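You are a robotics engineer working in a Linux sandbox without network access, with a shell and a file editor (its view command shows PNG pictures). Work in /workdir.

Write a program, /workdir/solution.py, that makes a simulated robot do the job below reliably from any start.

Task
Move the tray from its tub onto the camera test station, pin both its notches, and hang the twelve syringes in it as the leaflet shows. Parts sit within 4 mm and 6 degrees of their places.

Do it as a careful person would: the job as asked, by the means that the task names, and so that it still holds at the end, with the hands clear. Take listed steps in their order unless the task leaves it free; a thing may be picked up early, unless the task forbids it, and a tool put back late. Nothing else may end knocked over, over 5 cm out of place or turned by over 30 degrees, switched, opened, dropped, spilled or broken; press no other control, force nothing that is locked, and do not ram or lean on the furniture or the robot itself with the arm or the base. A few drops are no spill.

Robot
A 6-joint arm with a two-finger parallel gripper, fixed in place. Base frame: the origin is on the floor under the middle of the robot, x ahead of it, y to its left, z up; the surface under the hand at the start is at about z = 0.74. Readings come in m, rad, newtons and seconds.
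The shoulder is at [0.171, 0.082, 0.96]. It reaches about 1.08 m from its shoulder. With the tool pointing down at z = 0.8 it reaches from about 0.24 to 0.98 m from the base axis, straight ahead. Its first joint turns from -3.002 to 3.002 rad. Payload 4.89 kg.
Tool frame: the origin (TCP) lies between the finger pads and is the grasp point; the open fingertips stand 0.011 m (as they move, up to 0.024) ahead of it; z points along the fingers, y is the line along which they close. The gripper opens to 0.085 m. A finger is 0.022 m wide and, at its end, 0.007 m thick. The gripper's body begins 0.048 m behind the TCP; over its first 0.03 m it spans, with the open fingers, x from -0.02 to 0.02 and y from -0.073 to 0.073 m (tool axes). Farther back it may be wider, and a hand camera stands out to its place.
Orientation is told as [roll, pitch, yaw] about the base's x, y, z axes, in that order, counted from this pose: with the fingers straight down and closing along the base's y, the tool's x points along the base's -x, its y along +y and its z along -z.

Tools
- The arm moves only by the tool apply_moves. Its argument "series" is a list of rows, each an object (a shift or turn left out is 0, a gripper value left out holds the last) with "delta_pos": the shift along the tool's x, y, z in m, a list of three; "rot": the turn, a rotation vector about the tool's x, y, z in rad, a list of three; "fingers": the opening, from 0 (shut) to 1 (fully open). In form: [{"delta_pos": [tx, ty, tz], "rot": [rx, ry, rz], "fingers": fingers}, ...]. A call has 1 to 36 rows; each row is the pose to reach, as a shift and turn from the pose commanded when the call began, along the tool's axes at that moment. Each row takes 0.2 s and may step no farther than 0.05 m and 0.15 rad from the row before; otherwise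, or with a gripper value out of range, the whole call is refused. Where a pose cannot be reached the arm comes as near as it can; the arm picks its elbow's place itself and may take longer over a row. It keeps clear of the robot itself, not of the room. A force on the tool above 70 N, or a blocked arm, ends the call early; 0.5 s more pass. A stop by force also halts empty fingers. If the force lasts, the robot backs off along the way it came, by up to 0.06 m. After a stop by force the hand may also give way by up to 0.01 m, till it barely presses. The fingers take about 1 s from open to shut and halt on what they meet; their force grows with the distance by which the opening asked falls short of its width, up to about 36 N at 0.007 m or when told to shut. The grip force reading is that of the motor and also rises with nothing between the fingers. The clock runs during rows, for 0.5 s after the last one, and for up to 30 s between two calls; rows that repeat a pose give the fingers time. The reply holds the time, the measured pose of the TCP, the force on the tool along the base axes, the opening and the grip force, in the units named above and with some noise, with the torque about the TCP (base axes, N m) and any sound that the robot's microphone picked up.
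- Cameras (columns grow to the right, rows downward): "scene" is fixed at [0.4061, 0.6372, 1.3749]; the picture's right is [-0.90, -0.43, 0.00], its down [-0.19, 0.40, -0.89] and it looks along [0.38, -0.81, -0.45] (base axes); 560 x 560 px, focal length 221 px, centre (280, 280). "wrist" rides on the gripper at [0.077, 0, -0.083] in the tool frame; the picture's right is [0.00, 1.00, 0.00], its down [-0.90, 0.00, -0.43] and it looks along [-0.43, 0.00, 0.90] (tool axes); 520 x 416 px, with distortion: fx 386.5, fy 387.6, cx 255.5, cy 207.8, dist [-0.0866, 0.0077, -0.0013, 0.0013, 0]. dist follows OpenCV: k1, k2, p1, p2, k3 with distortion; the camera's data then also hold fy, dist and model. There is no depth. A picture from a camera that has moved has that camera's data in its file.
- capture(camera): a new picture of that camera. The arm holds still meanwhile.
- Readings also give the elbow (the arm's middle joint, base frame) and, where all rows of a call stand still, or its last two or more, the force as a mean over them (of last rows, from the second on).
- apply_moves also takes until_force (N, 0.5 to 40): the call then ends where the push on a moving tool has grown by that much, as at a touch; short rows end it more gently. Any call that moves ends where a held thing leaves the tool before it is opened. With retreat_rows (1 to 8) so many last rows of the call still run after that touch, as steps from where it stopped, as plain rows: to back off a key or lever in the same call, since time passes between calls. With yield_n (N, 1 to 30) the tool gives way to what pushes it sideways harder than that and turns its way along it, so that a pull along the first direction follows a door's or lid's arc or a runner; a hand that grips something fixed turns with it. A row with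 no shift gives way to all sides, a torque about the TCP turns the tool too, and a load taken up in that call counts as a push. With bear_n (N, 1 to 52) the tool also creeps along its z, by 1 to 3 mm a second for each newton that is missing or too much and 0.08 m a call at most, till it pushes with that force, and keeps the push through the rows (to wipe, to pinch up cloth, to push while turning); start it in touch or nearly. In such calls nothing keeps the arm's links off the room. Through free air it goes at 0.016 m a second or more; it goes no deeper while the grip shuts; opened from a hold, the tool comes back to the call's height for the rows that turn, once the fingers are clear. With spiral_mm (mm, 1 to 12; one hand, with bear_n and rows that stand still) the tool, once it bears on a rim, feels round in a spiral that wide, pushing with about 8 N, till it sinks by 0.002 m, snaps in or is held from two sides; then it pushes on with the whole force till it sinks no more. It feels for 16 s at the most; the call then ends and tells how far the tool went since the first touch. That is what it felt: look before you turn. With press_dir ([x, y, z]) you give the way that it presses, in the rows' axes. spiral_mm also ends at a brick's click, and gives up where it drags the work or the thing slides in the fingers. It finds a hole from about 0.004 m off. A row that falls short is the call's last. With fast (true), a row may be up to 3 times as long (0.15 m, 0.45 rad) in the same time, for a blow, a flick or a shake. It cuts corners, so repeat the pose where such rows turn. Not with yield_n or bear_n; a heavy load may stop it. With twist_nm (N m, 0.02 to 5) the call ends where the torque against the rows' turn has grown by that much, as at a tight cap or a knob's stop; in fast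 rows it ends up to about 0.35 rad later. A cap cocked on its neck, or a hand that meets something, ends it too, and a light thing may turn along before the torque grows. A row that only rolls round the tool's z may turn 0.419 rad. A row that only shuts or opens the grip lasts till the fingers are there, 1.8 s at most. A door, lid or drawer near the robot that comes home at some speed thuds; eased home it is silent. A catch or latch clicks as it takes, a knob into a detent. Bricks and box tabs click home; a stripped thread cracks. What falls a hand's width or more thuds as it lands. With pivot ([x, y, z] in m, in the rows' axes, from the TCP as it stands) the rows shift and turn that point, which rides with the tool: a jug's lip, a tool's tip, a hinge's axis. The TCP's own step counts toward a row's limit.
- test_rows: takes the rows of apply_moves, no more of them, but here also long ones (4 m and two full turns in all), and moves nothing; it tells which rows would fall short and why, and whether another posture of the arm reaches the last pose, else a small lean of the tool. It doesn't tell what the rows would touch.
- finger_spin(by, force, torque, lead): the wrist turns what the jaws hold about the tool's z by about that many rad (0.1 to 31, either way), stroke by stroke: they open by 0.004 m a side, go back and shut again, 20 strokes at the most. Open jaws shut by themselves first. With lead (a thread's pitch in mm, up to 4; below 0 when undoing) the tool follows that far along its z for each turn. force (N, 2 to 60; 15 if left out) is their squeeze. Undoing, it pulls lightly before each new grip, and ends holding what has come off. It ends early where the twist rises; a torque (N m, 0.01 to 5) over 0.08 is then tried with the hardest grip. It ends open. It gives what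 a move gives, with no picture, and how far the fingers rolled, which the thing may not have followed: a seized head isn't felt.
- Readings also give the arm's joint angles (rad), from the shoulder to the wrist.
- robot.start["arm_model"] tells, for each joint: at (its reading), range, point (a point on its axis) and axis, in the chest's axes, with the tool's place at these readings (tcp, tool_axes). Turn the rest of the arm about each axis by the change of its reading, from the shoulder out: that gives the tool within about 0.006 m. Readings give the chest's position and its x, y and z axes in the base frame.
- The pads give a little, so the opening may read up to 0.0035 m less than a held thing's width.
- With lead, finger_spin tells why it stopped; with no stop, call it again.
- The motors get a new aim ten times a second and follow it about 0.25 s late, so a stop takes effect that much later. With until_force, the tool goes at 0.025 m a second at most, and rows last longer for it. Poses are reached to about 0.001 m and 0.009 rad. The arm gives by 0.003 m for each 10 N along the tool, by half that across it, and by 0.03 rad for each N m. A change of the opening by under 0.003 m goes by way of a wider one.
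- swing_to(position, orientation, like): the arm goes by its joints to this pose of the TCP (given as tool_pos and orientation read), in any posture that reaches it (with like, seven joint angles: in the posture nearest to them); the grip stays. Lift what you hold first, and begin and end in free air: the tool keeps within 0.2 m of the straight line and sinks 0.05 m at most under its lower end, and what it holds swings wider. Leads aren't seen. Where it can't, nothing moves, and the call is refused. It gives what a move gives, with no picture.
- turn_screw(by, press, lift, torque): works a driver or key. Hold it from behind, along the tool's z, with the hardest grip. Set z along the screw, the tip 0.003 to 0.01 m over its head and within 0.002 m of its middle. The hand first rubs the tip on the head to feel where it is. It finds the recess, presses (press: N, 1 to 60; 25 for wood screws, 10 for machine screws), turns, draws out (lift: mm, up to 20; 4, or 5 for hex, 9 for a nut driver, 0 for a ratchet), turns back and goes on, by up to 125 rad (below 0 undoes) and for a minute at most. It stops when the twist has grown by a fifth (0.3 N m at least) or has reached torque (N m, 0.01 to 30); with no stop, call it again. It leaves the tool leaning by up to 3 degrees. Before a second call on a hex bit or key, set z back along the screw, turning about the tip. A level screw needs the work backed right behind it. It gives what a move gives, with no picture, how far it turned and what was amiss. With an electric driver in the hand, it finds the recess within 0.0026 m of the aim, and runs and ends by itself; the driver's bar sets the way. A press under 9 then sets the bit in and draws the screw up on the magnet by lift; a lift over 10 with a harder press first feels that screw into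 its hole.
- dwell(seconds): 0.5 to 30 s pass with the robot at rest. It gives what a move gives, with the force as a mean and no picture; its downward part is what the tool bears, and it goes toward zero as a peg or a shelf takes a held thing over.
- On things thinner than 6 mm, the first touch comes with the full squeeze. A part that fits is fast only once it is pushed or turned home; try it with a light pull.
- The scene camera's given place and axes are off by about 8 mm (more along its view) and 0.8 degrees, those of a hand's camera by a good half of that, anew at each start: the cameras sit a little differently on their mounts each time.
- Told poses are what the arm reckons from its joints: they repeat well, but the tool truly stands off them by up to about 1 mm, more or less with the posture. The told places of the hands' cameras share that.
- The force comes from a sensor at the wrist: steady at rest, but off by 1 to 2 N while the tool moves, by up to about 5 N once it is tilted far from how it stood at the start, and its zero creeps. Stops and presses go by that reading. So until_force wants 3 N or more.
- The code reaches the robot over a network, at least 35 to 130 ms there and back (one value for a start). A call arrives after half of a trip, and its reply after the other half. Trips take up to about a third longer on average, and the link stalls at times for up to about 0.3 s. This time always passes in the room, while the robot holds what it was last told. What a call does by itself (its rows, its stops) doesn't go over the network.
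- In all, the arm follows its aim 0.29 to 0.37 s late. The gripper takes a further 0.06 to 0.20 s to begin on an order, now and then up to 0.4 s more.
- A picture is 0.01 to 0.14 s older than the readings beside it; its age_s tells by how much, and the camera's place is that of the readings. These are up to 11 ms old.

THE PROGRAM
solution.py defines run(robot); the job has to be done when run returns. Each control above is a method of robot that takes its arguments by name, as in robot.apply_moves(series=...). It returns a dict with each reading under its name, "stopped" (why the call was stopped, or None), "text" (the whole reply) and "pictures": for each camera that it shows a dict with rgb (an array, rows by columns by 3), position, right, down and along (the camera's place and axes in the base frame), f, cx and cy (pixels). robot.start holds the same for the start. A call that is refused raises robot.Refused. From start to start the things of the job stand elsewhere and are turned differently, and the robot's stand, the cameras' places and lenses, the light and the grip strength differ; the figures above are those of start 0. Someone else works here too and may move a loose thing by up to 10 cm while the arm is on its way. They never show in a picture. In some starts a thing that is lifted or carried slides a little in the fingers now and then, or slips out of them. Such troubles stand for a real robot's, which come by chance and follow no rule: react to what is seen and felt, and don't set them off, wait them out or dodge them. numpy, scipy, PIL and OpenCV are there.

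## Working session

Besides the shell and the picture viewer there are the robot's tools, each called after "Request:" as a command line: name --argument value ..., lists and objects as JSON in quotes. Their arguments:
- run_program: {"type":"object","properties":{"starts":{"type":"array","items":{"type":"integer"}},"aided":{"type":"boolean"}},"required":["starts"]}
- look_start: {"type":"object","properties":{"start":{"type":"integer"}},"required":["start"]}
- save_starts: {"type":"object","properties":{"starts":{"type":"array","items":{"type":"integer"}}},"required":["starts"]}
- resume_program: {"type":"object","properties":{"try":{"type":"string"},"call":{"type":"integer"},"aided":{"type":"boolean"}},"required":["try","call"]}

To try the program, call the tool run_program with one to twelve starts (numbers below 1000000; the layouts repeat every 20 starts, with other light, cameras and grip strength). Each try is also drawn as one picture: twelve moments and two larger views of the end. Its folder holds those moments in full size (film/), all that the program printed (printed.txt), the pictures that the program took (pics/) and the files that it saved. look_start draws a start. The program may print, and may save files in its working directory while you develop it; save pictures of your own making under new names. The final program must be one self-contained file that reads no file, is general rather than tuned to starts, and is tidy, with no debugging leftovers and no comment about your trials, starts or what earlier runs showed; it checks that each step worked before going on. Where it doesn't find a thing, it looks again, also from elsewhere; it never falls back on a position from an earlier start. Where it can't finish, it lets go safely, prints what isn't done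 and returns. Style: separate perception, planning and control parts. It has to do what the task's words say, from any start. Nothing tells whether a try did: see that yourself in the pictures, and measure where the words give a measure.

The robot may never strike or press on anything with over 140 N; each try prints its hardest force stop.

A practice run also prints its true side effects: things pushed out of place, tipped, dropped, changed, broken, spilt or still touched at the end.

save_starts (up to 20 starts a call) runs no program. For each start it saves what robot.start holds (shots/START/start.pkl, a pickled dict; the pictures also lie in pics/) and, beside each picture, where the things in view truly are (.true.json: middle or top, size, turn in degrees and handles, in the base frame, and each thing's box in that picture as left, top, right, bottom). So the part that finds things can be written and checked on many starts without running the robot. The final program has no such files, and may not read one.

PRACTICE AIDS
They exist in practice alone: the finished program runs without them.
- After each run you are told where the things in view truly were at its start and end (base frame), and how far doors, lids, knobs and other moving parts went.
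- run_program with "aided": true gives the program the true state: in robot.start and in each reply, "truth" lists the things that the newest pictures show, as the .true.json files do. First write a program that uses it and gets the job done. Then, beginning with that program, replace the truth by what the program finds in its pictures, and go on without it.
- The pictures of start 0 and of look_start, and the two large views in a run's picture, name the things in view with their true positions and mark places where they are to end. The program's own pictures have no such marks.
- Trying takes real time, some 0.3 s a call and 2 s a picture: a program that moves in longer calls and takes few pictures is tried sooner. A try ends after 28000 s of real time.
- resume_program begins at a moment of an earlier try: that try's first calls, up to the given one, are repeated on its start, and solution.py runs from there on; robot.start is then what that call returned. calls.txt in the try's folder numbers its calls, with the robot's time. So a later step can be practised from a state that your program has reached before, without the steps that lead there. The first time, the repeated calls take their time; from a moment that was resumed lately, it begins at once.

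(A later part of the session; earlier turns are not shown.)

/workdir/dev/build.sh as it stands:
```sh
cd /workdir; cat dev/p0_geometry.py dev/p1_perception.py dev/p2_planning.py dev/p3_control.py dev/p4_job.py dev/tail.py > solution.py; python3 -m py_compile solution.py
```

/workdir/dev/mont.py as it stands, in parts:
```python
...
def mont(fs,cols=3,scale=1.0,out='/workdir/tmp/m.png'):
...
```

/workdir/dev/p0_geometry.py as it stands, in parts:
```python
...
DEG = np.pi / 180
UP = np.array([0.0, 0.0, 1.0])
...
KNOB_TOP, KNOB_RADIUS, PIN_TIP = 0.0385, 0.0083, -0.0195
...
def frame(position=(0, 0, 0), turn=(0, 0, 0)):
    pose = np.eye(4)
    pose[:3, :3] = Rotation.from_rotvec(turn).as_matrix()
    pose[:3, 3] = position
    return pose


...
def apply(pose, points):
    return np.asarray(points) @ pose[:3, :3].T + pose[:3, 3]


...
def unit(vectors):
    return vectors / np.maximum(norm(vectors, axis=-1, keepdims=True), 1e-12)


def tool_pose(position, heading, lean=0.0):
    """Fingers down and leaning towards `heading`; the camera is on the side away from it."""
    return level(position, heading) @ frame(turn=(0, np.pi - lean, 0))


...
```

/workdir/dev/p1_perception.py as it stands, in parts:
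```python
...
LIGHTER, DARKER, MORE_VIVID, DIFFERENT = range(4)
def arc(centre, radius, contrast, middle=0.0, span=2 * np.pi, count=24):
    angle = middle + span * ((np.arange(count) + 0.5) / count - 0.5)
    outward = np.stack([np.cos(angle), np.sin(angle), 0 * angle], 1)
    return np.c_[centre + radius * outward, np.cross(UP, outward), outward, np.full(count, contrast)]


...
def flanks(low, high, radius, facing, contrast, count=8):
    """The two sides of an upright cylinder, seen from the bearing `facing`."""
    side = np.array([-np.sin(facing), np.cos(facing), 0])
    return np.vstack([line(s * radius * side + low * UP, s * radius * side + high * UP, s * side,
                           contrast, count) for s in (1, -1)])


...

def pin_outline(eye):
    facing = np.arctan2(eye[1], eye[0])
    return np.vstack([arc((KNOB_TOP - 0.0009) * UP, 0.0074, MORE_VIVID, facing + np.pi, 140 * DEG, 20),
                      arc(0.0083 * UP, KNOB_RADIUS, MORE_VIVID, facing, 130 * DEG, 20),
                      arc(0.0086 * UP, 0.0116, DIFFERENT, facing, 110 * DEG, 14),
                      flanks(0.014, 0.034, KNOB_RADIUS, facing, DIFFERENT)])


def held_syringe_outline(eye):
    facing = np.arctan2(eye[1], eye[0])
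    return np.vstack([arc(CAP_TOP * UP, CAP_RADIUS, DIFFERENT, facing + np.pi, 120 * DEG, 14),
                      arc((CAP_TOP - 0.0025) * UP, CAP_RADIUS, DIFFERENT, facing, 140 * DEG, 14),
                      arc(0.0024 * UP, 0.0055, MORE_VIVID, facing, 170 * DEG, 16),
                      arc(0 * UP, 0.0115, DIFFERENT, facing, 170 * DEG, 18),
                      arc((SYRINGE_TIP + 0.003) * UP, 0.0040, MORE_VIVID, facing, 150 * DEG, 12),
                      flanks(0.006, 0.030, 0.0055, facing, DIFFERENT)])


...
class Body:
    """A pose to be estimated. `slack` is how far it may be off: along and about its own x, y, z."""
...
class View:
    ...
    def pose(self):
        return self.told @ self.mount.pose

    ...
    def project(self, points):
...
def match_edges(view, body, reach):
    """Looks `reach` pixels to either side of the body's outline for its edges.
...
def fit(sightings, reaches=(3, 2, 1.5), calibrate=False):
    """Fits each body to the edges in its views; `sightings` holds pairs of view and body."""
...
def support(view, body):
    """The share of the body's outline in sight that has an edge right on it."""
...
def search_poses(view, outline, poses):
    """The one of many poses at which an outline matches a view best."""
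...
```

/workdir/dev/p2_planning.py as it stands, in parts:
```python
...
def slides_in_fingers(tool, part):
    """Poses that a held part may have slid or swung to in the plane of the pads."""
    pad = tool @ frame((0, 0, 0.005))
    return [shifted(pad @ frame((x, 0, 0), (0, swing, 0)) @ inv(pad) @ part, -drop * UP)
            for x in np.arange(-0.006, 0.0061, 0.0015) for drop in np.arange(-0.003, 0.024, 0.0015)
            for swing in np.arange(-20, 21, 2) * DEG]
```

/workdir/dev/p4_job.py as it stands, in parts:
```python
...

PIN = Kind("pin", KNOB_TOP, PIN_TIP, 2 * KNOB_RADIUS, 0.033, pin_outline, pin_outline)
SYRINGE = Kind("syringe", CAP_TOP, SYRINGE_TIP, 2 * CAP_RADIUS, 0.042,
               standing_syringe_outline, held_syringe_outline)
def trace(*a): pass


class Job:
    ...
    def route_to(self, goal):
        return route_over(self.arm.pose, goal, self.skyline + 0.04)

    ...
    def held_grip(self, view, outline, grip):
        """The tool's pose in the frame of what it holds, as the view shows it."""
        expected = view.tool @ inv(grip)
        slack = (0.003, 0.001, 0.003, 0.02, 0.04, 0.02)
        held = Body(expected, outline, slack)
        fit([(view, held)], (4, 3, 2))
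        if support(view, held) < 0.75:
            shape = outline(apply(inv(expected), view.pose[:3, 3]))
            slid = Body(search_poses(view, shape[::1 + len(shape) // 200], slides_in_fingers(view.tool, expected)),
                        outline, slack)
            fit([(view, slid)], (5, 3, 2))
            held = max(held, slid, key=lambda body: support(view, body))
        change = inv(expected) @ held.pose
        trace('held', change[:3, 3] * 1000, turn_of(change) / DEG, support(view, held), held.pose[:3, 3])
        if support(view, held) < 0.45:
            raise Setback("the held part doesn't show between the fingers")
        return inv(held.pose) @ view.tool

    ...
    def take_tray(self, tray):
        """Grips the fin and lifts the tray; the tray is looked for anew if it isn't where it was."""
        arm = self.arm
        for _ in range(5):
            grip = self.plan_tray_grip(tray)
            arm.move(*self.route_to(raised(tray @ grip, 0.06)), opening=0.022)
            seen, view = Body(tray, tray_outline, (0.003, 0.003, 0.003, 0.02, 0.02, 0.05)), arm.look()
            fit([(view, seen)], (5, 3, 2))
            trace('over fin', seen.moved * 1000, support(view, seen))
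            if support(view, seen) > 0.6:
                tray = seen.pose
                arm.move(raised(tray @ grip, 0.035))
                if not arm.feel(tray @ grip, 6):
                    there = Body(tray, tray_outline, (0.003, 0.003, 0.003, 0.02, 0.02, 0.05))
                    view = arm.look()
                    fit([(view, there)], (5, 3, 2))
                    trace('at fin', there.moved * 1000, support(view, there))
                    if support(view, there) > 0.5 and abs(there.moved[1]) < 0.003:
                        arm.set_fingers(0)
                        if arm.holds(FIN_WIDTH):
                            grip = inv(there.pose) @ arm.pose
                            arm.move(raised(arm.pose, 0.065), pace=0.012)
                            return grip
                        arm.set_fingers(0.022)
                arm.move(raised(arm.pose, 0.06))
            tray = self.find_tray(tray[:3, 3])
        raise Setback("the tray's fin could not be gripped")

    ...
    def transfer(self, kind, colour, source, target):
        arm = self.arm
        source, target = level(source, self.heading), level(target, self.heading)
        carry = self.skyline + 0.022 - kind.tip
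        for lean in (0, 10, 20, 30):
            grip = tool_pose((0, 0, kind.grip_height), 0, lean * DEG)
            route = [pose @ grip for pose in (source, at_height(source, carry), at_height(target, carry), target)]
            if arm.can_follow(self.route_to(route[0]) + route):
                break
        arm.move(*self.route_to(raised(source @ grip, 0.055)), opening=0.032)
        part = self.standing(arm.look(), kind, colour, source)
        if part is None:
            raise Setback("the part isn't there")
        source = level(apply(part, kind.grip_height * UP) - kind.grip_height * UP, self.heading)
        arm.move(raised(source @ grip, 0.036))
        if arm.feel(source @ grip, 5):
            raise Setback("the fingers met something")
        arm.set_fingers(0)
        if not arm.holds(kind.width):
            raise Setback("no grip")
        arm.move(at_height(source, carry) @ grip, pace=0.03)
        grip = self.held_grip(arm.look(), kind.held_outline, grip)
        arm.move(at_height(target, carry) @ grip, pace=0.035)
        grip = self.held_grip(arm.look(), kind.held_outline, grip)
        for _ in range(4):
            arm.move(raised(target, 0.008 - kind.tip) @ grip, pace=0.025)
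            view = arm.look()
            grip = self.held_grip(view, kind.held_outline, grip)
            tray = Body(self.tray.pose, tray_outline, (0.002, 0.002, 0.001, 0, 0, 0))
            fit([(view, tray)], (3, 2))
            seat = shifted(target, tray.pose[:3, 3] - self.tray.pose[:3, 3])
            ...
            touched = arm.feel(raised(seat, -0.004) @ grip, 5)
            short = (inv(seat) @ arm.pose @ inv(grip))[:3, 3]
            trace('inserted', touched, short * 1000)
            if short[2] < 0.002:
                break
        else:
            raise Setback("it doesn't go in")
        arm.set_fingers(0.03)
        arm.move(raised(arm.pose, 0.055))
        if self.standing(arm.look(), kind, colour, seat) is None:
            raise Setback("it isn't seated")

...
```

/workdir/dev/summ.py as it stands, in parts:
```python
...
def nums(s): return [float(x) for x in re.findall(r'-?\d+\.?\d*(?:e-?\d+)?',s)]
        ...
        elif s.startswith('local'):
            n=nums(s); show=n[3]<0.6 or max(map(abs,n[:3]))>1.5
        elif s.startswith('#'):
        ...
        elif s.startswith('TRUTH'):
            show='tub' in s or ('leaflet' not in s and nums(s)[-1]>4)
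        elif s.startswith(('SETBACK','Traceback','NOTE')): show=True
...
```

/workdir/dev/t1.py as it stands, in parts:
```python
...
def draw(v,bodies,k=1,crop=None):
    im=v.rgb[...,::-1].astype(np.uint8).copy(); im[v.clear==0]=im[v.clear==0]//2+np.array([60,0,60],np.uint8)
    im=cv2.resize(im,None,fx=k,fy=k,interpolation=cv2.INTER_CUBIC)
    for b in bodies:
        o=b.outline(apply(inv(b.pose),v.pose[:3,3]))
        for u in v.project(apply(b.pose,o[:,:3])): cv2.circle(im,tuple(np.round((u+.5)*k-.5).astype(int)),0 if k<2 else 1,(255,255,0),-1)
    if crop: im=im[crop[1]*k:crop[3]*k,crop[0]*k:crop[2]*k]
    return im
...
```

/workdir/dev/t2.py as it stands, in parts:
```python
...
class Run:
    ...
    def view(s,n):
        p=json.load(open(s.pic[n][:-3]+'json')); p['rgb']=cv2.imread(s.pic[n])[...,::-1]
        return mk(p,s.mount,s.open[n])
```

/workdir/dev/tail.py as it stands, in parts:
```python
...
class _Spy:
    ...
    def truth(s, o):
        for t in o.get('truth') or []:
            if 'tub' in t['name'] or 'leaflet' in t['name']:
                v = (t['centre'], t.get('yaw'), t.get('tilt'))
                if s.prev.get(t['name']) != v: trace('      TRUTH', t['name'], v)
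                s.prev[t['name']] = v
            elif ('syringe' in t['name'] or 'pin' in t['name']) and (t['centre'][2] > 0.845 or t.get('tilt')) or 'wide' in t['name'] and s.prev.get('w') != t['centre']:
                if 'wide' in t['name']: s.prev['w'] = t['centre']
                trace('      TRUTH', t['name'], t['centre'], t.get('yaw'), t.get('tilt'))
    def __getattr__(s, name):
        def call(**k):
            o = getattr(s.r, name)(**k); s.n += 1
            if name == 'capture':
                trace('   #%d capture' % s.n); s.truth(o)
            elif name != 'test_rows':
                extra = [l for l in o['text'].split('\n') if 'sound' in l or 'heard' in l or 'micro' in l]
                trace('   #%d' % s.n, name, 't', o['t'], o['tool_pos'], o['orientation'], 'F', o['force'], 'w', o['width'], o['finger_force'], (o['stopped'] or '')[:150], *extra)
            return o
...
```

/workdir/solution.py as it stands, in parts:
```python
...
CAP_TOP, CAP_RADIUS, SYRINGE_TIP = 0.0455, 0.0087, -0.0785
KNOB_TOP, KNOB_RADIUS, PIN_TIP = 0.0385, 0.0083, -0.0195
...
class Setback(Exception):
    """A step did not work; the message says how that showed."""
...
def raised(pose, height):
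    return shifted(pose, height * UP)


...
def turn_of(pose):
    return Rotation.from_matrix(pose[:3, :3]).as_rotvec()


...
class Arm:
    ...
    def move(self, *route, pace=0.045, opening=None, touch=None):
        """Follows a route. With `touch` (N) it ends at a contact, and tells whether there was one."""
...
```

View /workdir/tmp/m.png

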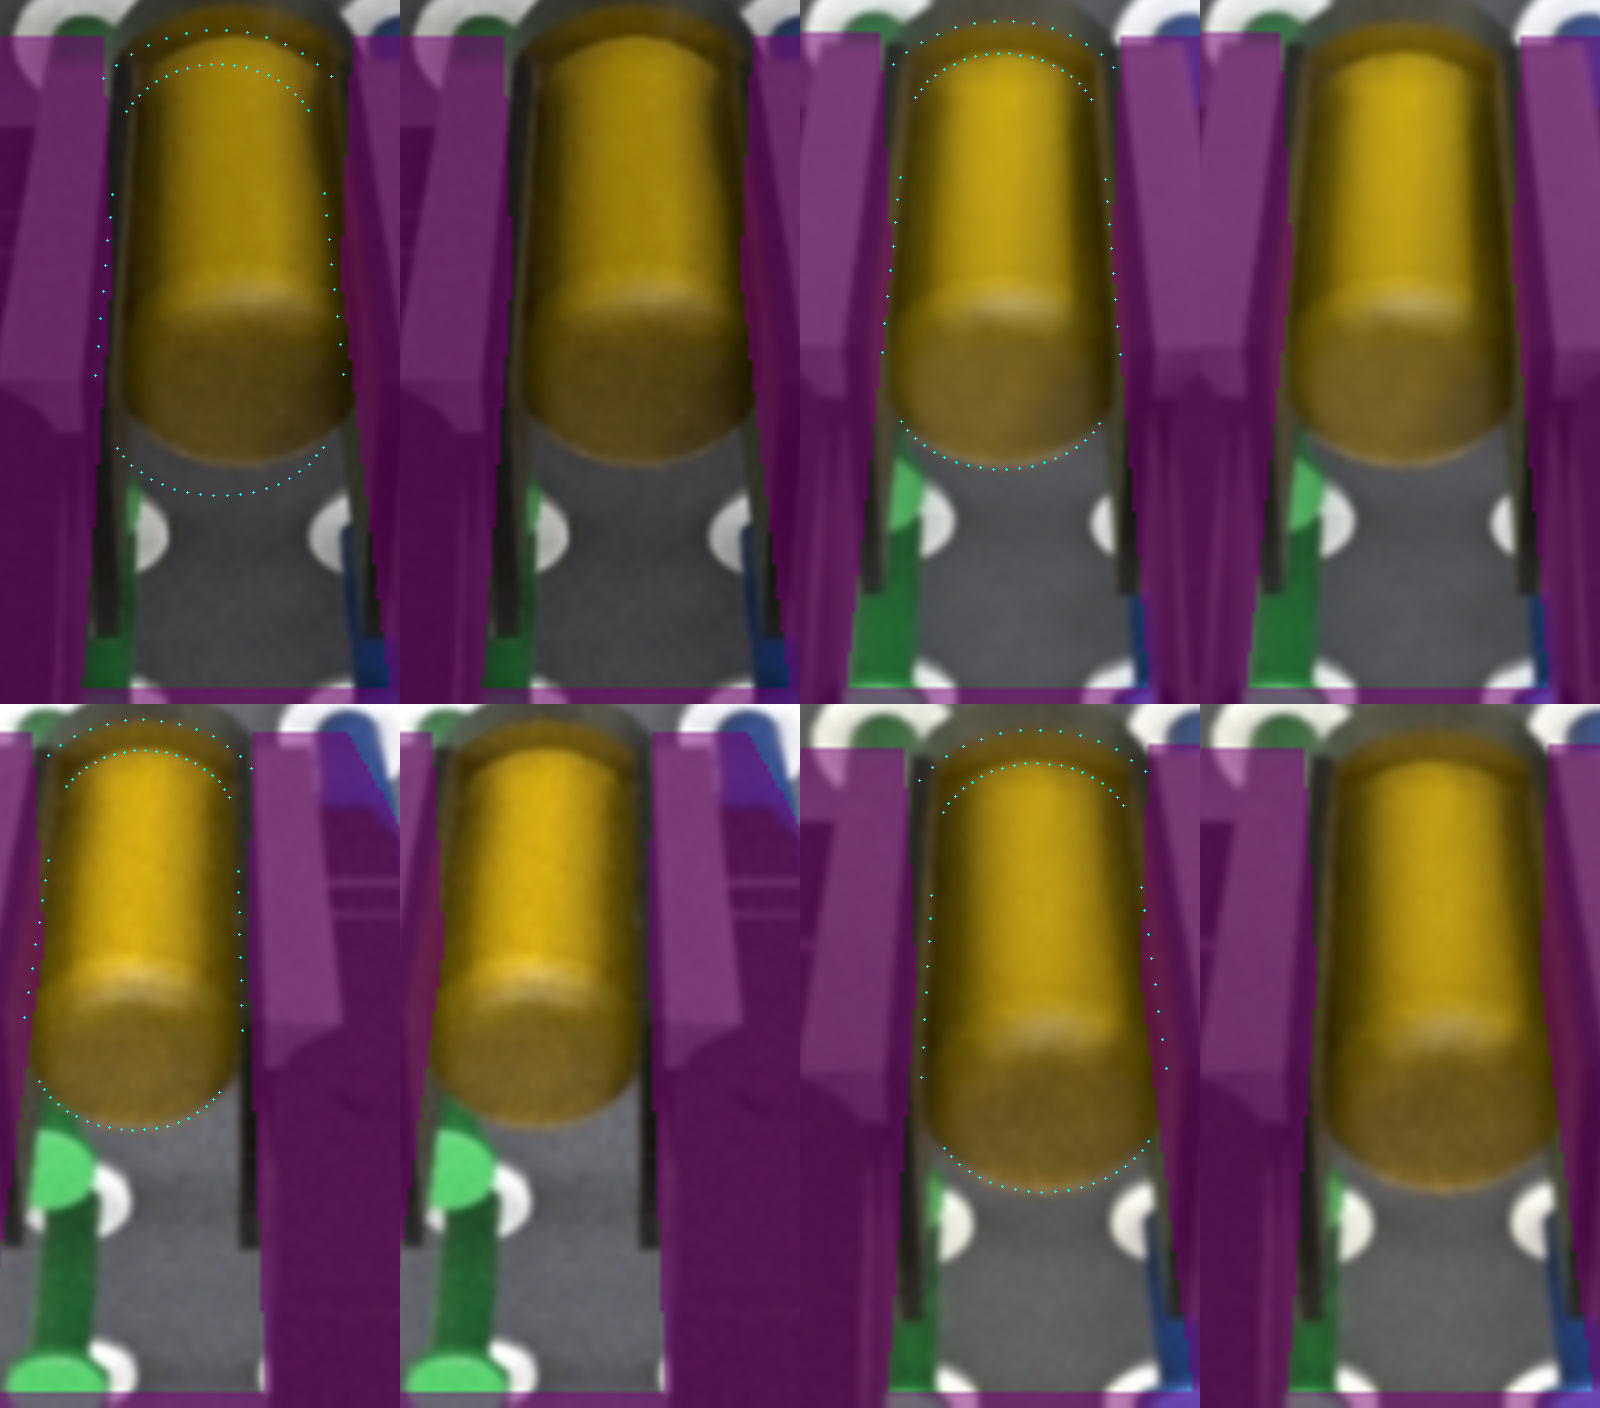

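```bash
cd /workdir; sed -n 85,97p runs/008_start4/log.txt | cut -c1-170; cat > /tmp/a.py <<'E'
__name__='x'; exec(open('/workdir/dev/t2.py').read())
R=[]
for d in sorted(glob.glob('/workdir/runs/00[89]_*')):
    r=Run(d)
    ns=[n for n in r.after if any(t.startswith('held') for t in r.after[n]) and any('locating' in t for t in r.after[n])]
    for n in (ns[0],ns[3]):
        v=r.view(n); grip=tool_pose((0,0,0.033),0)
        best=None
        for x in (-0.002,0,0.002):
            b=Body(v.tool@inv(grip)@frame((x,0,0)),pin_outline,(0.003,0.003,0.003,0.002,0.002,0)); fit([(v,b)],(6,4,3,2)); b.moved[0]+=x
            if best is None or support(v,b)>support(v,best): best=b
        b=best; st=[t for t in r.after[n-5] if t.startswith('standing')] if n-5 in r.after else ''
        print(d[-8:],n,b.moved[:3]*1000,round(support(v,b),2),st and st[0][:70]); R.append(b.moved*1000)
print(np.mean(R,0),np.std(R,0))
E
python3 /tmp/a.py
```

```text
   #55 capture
standing [-0.2153 -0.1183  0.4287 -2.02    7.2046  0.    ] 0.971 yellow
PIN
   #56 apply_moves t 115.7 [0.37, -0.26, 0.92] [0.0, -0.0, -0.79] F [-0.4, 0.7, -0.2] w 0.032 0.1 
   #57 capture
standing [ 0.0841 -0.2172  0.4036  0.2574  7.009  -0.    ] 1.0 yellow
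   #58 apply_moves t 117.0 [0.37, -0.26, 0.9] [-0.01, 0.0, -0.8] F [-0.4, -0.2, 0.2] w 0.032 0.1 
   #59 apply_moves t 119.8 [0.37, -0.26, 0.87] [0.0, 0.0, -0.79] F [-0.1, 0.4, 0.0] w 0.032 0.0 
   #60 apply_moves t 121.3 [0.37, -0.26, 0.87] [0.0, 0.0, -0.79] F [0.2, 0.4, 0.2] w 0.017 42.7 
   #61 apply_moves t 123.3 [0.37, -0.26, 0.96] [0.0, 0.0, -0.79] F [-0.3, 0.4, -1.2] w 0.017 43.0 
   #62 capture
      TRUTH locating pin [0.36, -0.26, 0.94] 45.0 0
held [-0.3185  0.582  -1.9976] [-0.0064  2.4883  0.182 ] 0.969 [ 0.3655 -0.2567  0.9287]
8_start0 47 [-0.0236  0.3378 -1.1829] 0.86 standing [-0.2957 -0.1728  0.3206 -0.3666  3.5599  0.    ] 1.0 yellow
8_start0 63 [ 0.1309  0.5868 -0.5935] 0.84 standing [ 0.3456  0.1509  0.2747 -0.1063  2.224  -0.    ] 0.986 yello
8_start1 50 [-0.6253  0.3566 -0.5303] 0.83 standing [-0.3399 -0.4818  0.318   3.1007  4.32    0.    ] 0.986 yello
8_start1 66 [-0.3973  0.3636 -0.5733] 0.8 standing [-0.2506 -0.3996  0.3091  2.6897  3.6928 -0.    ] 0.971 yello
8_start2 46 [-0.26   -0.1146 -1.3859] 0.84 standing [-0.211   0.1276  0.2769  1.591   2.0485 -0.    ] 1.0 yellow
8_start2 62 [ 0.3233 -0.0597 -1.5238] 0.93 standing [-0.5823  0.0754  0.2279  0.947   0.8214 -0.    ] 0.986 yello
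8_start3 49 [ 0.1979 -0.2617 -1.5456] 0.78 standing [-0.1789  0.1038  0.3344  0.9176  2.4764 -0.    ] 0.986 yello
8_start3 65 [ 0.0173  0.0011 -0.8808] 0.85 standing [-0.1378  0.1201  0.2744  0.8971  1.3789 -0.    ] 0.971 yello
8_start4 46 [-0.9712  0.3992 -0.8324] 0.92 standing [-0.4356 -0.2421  0.3628 -0.1892  4.5031  0.    ] 1.0 yellow
8_start4 62 [-1.8642  0.4662 -1.0146] 0.97 standing [ 0.0841 -0.2172  0.4036  0.2574  7.009  -0.    ] 1.0 yellow
8_start5 48 [-1.9474  0.0009  0.304 ] 0.91 standing [ 0.0689  0.1622  0.2951  0.9644  4.4536 -0.    ] 1.0 yellow
8_start5 64 [-1.0476  0.1104 -0.0371] 0.92 standing [-0.2551  0.068   0.2615  0.1164  3.8719 -0.    ] 1.0 yellow
8_start6 48 [-1.2996  0.2075 -0.861 ] 0.81 standing [ 0.0861 -0.1293  0.3255  0.6286  5.1509 -0.    ] 0.986 yello
8_start6 64 [-1.4298  0.1155 -0.1642] 0.91 standing [ 0.3895 -0.3792  0.3333  1.5931  5.0193 -0.    ] 1.0 yellow
8_start7 49 [-1.8871  0.4878 -0.681 ] 0.83 standing [-0.1229 -0.4021  0.328   0.8058  4.8536  0.    ] 1.0 yellow
8_start7 65 [-0.7394  0.4002 -0.9277] 0.84 standing [-0.0499 -0.3096  0.1887  2.9642  2.3733 -0.    ] 0.986 yello
_start10 47 [ 0.2235  0.1352 -1.5323] 0.82 standing [-0.4131 -0.0104  0.2408 -0.4753  2.1302 -0.    ] 0.986 yello
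_start10 63 [ 0.0322  0.2911 -1.138 ] 0.84 standing [-0.3408  0.2162  0.24    0.2979  1.9854 -0.    ] 0.986 yello
_start11 49 [ 1.1022  0.0245 -0.9491] 0.88 standing [-0.6009 -0.323   0.3396  0.6182  4.1403  0.    ] 0.986 yello
_start11 65 [-0.0043  0.0689 -1.2632] 0.77 standing [-0.1164 -0.3379  0.3974 -0.717   6.3456 -0.    ] 0.986 yello
_start12 48 [-6.8557  0.7053  4.8497] 0.84 standing [-0.4577  0.4558  0.2663  1.5945  0.3296  0.    ] 1.0 yellow
_start12 64 [-6.6794  0.5347  5.1159] 0.71 standing [-0.6672 -0.0536  0.2929 -0.2063  2.805   0.    ] 0.986 yello
_start13 47 [ 0.1087  0.4084 -1.2789] 0.88 standing [-0.455  -0.4484  0.278   0.4335  3.0897 -0.    ] 1.0 yellow
_start13 63 [-7.3099  0.4447  6.0411] 0.86 standing [-0.1435 -0.3468  0.2944  0.6304  4.7132 -0.    ] 0.986 yello
_start15 48 [-1.5406  0.3804 -0.6351] 0.88 standing [-0.3455 -0.256   0.3072 -0.0556  4.4494 -0.    ] 0.986 yello
_start15 64 [-0.7508  0.506  -0.7883] 0.91 standing [-0.1573 -0.4643  0.3111 -0.7871  3.9178 -0.    ] 0.986 yello
_start16 49 [-0.0983  0.2463 -1.0077] 0.74 standing [-0.4179  0.1796  0.289  -0.2196  0.429  -0.    ] 0.971 yello
_start16 65 [-0.8055  0.1842 -1.3155] 0.89 standing [-0.4701  0.2188  0.3763  2.2229  3.328  -0.    ] 0.986 yello
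_start17 47 [-0.4902  0.5222 -1.3542] 0.81 standing [-0.4313 -0.1928  0.2165  2.6047 -1.1186 -0.    ] 0.986 yello
_start17 63 [-0.5701  0.5512 -0.662 ] 0.86 standing [-0.4387 -0.1233  0.2468  1.3154  1.1253 -0.    ] 1.0 yellow
_start18 46 [-0.2472  0.0996 -0.6002] 0.8 standing [-0.2641 -0.102   0.254   2.1538  2.992  -0.    ] 1.0 yellow
_start18 62 [-0.2022  0.0775 -0.2174] 0.83 standing [-0.0388  0.0003  0.2412  1.1092  2.5991 -0.    ] 0.986 yello
_start19 46 [-0.0474  0.3125 -0.74  ] 0.8 standing [-0.243  -0.0072  0.2607  0.475   1.491  -0.    ] 0.986 yello
_start19 62 [-0.5381  0.0324 -0.6786] 0.8 standing [-0.0413 -0.1243  0.2055  1.5009  1.6132 -0.    ] 1.0 yellow
_start20 47 [-0.7394  0.0589 -0.773 ] 0.75 standing [-0.2094 -0.2366  0.17    0.4092 -0.0342 -0.    ] 0.986 yello
_start20 63 [-0.1521  0.2401 -1.6534] 0.88 standing [-0.29   -0.1895  0.1549  1.8703 -1.8323 -0.    ] 0.971 yello
9_start8 46 [-0.6996  0.1022 -0.7562] 0.78 standing [-0.2036  0.0727  0.2835  0.4228  1.6837  0.    ] 1.0 yellow
9_start8 62 [-0.2422  0.1582 -1.0995] 0.88 standing [ 0.0425  0.0198  0.3038 -0.7132  3.4868 -0.    ] 0.971 yello
9_start9 48 [ 0.2986 -0.0003 -1.1831] 0.94 standing [-0.3254  0.0068  0.2334  3.4999  1.6023 -0.    ] 1.0 yellow
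9_start9 64 [-0.0435 -0.0112 -1.1838] 0.92 standing [-0.3246 -0.2816  0.2518  3.3953  1.99    0.    ] 0.986 yello
[-0.9519  0.2368 -0.4308 -0.083   0.1514  0.    ] [1.8288 0.2204 1.6999 0.2505 0.0889 0.    ]
```

```bash
cd /workdir; cat > /tmp/a.py <<'E'
__name__='x'; exec(open('/workdir/dev/t2.py').read())
L=[]
for d in ['009_start12','009_start13','008_start0']:
    r=Run('/workdir/runs/'+d)
    ns=[n for n in r.after if any(t.startswith('held') for t in r.after[n]) and any('locating' in t for t in r.after[n])]
    for n in (ns[0],ns[1],ns[2],ns[0]-5):
        v=r.view(n); v.clear[:]=1
        im=draw(v,[],3,(190,150,320,416)); L.append(np.clip((im/255.)**0.6*255,0,255).astype(np.uint8))
mont(L[:8],4)
E
python3 /tmp/a.py
```

```text
(no output)
```

View /workdir/tmp/m.png

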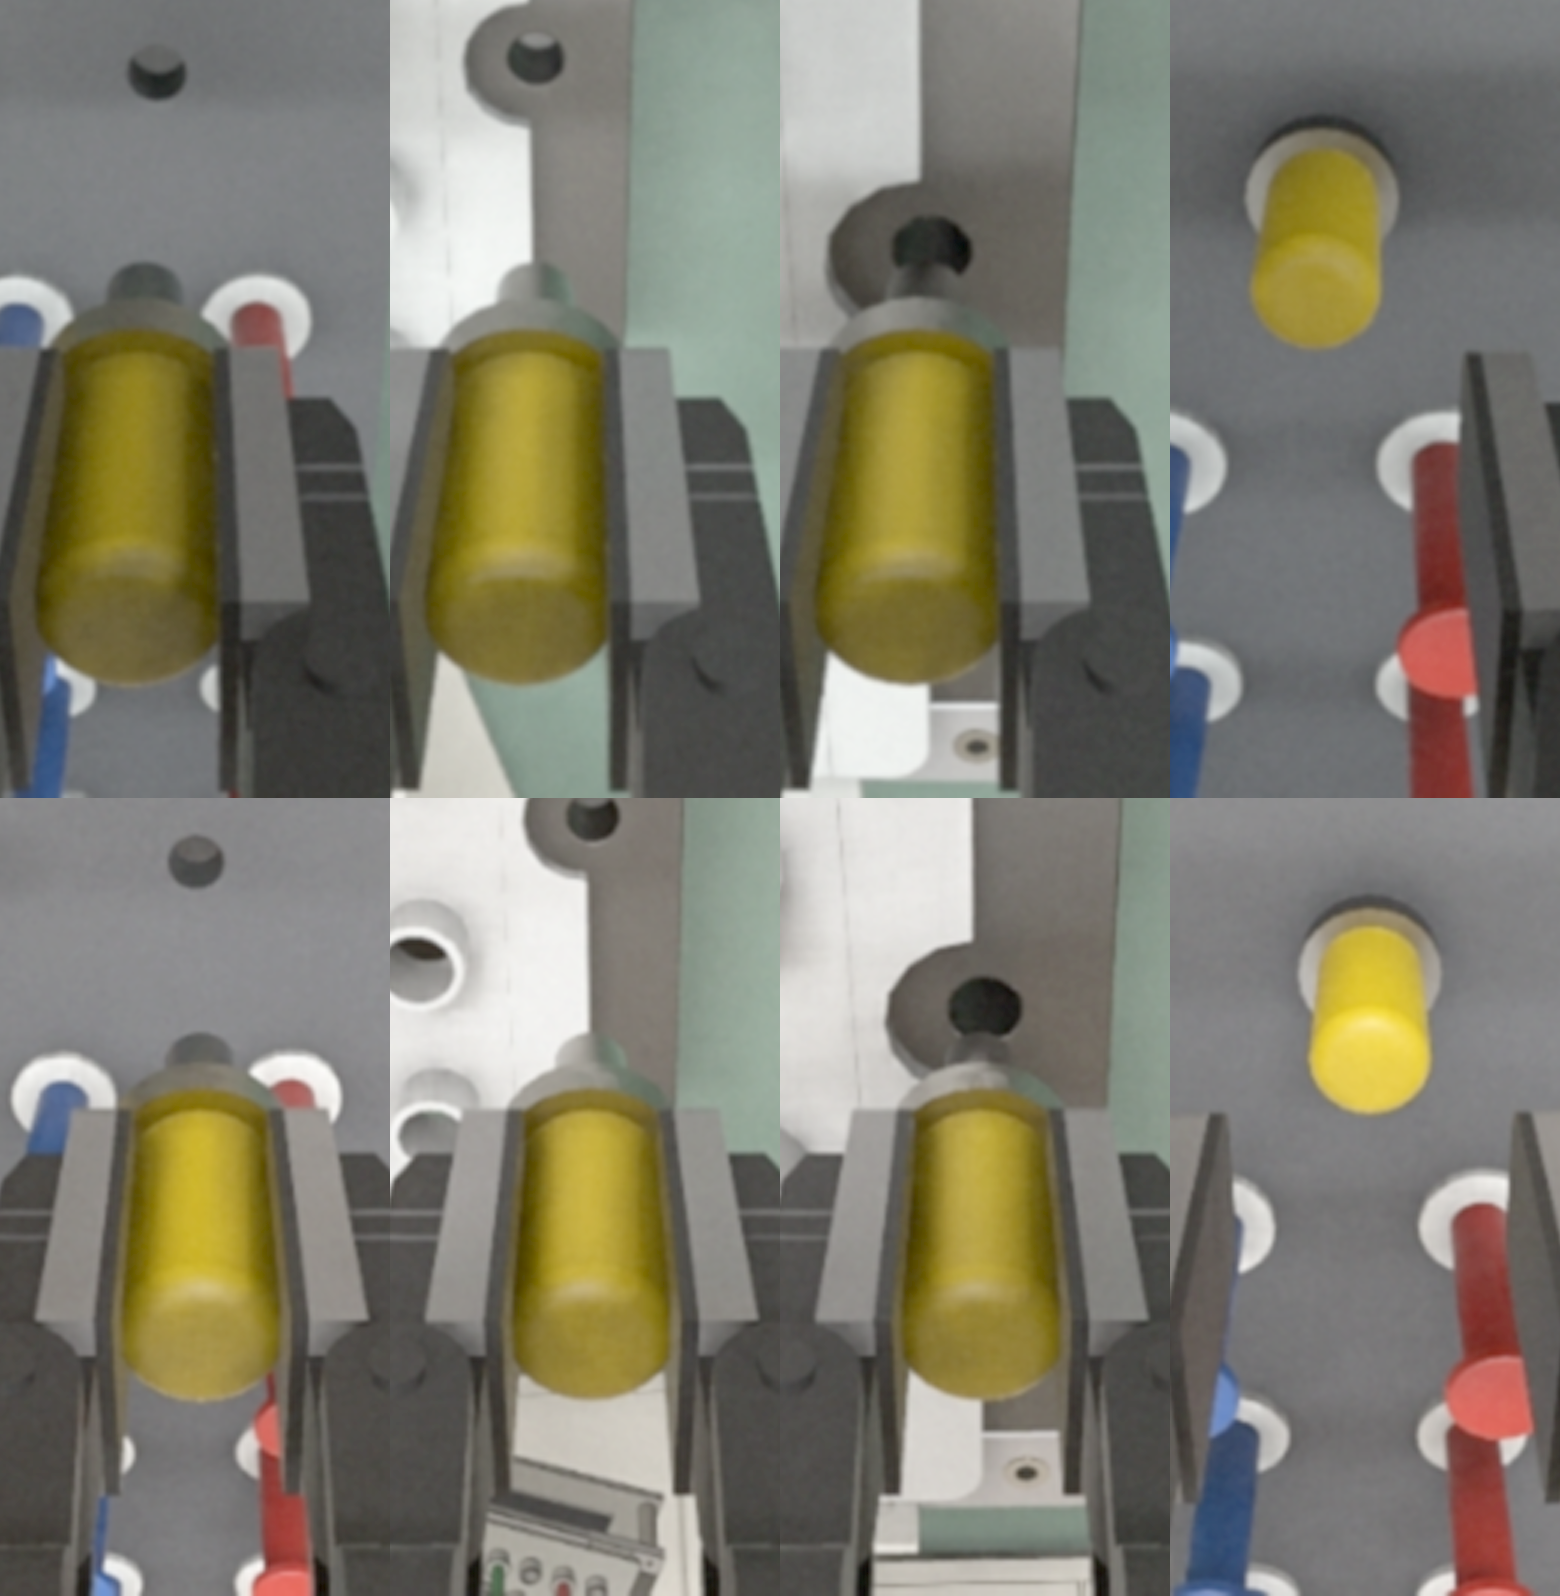

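```bash
cd /workdir; cat > /tmp/a.py <<'E'
__name__='x'; exec(open('/workdir/dev/t2.py').read())
V=[];V2=[]
for d in sorted(glob.glob('/workdir/runs/00[89]_*')):
    r=Run(d)
    ns=[n for n in r.after if any(t.startswith('held') for t in r.after[n]) and any('locating' in t for t in r.after[n])]
    V+=[r.view(n) for n in (ns[0],ns[3])]
    V2+=[r.view(n) for n in (ns[1],ns[2],ns[4],ns[5])]
P=dict(top=[0.0376,0.0074],base=[0.0083,0.0083],col=[0.0086,0.0116],low=[0.002,0.0115],tip=[-0.0185,0.0042])
def parts(eye):
    f=np.arctan2(eye[1],eye[0])
    return dict(top=arc(P['top'][0]*UP,P['top'][1],MORE_VIVID,f+np.pi,140*DEG,20),base=arc(P['base'][0]*UP,P['base'][1],MORE_VIVID,f,130*DEG,14),
      col=arc(P['col'][0]*UP,P['col'][1],MORE_VIVID,f,80*DEG,14),low=arc(P['low'][0]*UP,P['low'][1],DIFFERENT,f,110*DEG,14),tip=arc(P['tip'][0]*UP,P['tip'][1],DIFFERENT,f,150*DEG,14))
def held(eye): return np.vstack(list(parts(eye).values())+[flanks(0.014,0.034,KNOB_RADIUS,np.arctan2(eye[1],eye[0]),DIFFERENT,6)])
grip=tool_pose((0,0,0.033),0)
B=[]
for v in V:
    best=None
    for x in (-0.0015,0,0.0015):
        b=Body(v.tool@inv(grip)@frame((x,0,0)),pin_outline,(0.003,0.003,0.00001,0.0,0.0,0)); fit([(v,b)],(6,4,3,2)); b.moved[0]+=x
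        if best is None or support(v,b)>support(v,best): best=b
    B.append(best)
mx=np.median([b.moved[0] for b in B]); print('x',mx,np.std([b.moved[0] for b in B]))
for b in B: b.pose=b.pose@frame((-mx,0,0))
for it in range(5):
  for k in P:
    A=[];Y=[]
    for v,b in zip(V,B):
        bb=Body(b.pose,lambda e:parts(e)[k]); pts,px,nr,n=match_edges(v,bb,6 if it<2 else 3)
        if not len(pts): continue
        p0=v.project(apply(b.pose,pts)); rad=unit(pts*(1,1,0))
        A.append(np.c_[((v.project(apply(b.pose,pts+1e-3*UP))-p0)*nr).sum(1),((v.project(apply(b.pose,pts+1e-3*rad))-p0)*nr).sum(1)]); Y.append(((px-p0)*nr).sum(1))
    A=np.vstack(A);Y=np.concatenate(Y); w=np.ones(len(Y))
    for _ in range(8):
        s=np.linalg.solve(A.T@(A*w[:,None])+np.diag([0.1,30]),A.T@(w*Y)); w=1/(1+((Y-A@s)/0.7)**2)
    P[k][0]+=s[0]*1e-3;P[k][1]+=s[1]*1e-3
    if it==4: print(k,np.round(P[k],5),len(Y),np.median(abs(Y-A@s)).round(2))
R=[]
for v in V+V2:
    ex=v.tool@inv(grip); o=held(apply(inv(ex),v.pose[:3,3]))
    b=Body(search_poses(v,o,[ex@frame((x,0,z)) for x in np.arange(-0.009,0.0091,0.001) for z in np.arange(-0.015,0.0101,0.001)]),held,(0.003,0.003,0.003,0.003,0.003,0)); fit([(v,b)],(5,3,2))
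    R.append(np.r_[(inv(ex)@b.pose)[:3,3]*1000,support(v,b)])
R=np.array(R); print(R[:42].mean(0),R[:42].std(0),R[:42].min(0),R[:42].max(0)); print(R.mean(0),R.std(0),R.min(0),R.max(0))
E
python3 /tmp/a.py
```

```text
x -0.0010511312537829782 0.0005817017960056093
top [0.0363 0.0075] 775 0.3
base [0.0067 0.0083] 509 0.34
col [0.007  0.0114] 560 0.22
low [0.001  0.0115] 540 0.35
tip [-0.0193  0.0047] 560 0.37
[-0.0193  0.2133 -0.0694  0.9046] [0.6547 0.1987 0.4263 0.0415] [-1.5901 -0.2133 -0.9213  0.8095] [1.306  0.5143 1.0337 0.9759]
[ 0.2345  0.186  -0.4371  0.9056] [1.088  0.1966 1.0996 0.0523] [-1.5901 -0.2234 -8.1928  0.6591] [7.3347 0.5143 1.0337 0.9759]
```

```bash
cd /workdir; cp solution.py dev/v1_solution.py; cp dev/p4_job.py dev/p4_v1.py
python3 - <<'E'
s=open('dev/p1_perception.py').read()
s=s.replace('''def pin_outline(eye):''','''def standing_pin_outline(eye):''')
s=s.replace('''def held_syringe_outline(eye):''','''def held_pin_outline(eye):
    facing = np.arctan2(eye[1], eye[0])
    return np.vstack([arc(0.0363 * UP, 0.0075, MORE_VIVID, facing + np.pi, 140 * DEG, 20),
                      arc(0.0067 * UP, KNOB_RADIUS, MORE_VIVID, facing, 130 * DEG, 14),
                      arc(0.0070 * UP, 0.0114, MORE_VIVID, facing, 80 * DEG, 14),
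                      arc(0.0010 * UP, 0.0115, DIFFERENT, facing, 110 * DEG, 14),
                      arc(PIN_TIP * UP, 0.0047, DIFFERENT, facing, 150 * DEG, 14),
                      flanks(0.014, 0.034, KNOB_RADIUS, facing, DIFFERENT, 6)])


def held_syringe_outline(eye):''')
open('dev/p1_perception.py','w').write(s)
s=open('dev/p2_planning.py').read()
s=s.replace("np.arange(-0.003, 0.024, 0.0015)","np.arange(-0.003, 0.034, 0.0015)")
open('dev/p2_planning.py','w').write(s)
s=open('dev/p4_job.py').read()
s=s.replace("0.033, pin_outline, pin_outline)","0.033, standing_pin_outline, held_pin_outline)").replace("2 * CAP_RADIUS, 0.042,","2 * CAP_RADIUS, 0.034,")
s=s.replace("carry = self.skyline + 0.022 - kind.tip","carry = self.skyline + 0.034 - kind.tip")
s=s.replace("slack = (0.003, 0.001, 0.003, 0.02, 0.04, 0.02)\n        held = Body(expected, outline, slack)","slack = (0.003, 0.001, 0.003, 0.02, 0.04, 0.02)\n        held = Body(expected, outline, (0.001, 0.001, 0.001, 0.003, 0.003, 0.003))")
s=s.replace("arm.move(*self.route_to(raised(source @ grip, 0.055)), opening=0.032)","arm.move(*self.route_to(raised(source @ grip, 0.06)), opening=0.032)")
s=s.replace("arm.move(raised(source @ grip, 0.036))","arm.move(raised(source @ grip, 0.042))")
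s=s.replace("""            raise Setback("no grip")
""","""            raise Setback("no grip")
        trace('gripped', (inv(source @ grip) @ arm.pose)[:3, 3] * 1000, turn_of(inv(source @ grip) @ arm.pose) / DEG)
        grip = inv(source) @ arm.pose
""")
s=s.replace("arm.move(raised(arm.pose, 0.055))","arm.move(raised(arm.pose, 0.06))")
open('dev/p4_job.py','w').write(s)
s=open('dev/tail.py').read()
s=s.replace("o['tool_pos'], o['orientation']","np.array(o['tool_pos']), np.array(o['orientation'])").replace("t['name'], t['centre'], t.get('yaw')","t['name'], np.array(t['centre']), t.get('yaw')")
s=s.replace("if 'tub' in t['name'] or 'leaflet' in t['name']:","if not any(w in t['name'] for w in ('syringe', 'locating', 'wide-bore')):")
s=s.replace("if s.prev.get(t['name']) != v: trace('      TRUTH', t['name'], v)","if s.prev.get(t['name']) != v: trace('      TRUTH', 'MOVED' if t['name'] in s.prev else '', t['name'], v)")
open('dev/tail.py','w').write(s)
s=open('dev/summ.py').read()
s=s.replace("show='tub' in s or ('leaflet' not in s and nums(s)[-1]>4)","show='MOVED' in s or ('(' not in s and nums(s)[-1]>4)").replace("n[3]<0.6","n[3]<0.5")
open('dev/summ.py','w').write(s)
E
sh dev/build.sh
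```

```text
(no output)
```

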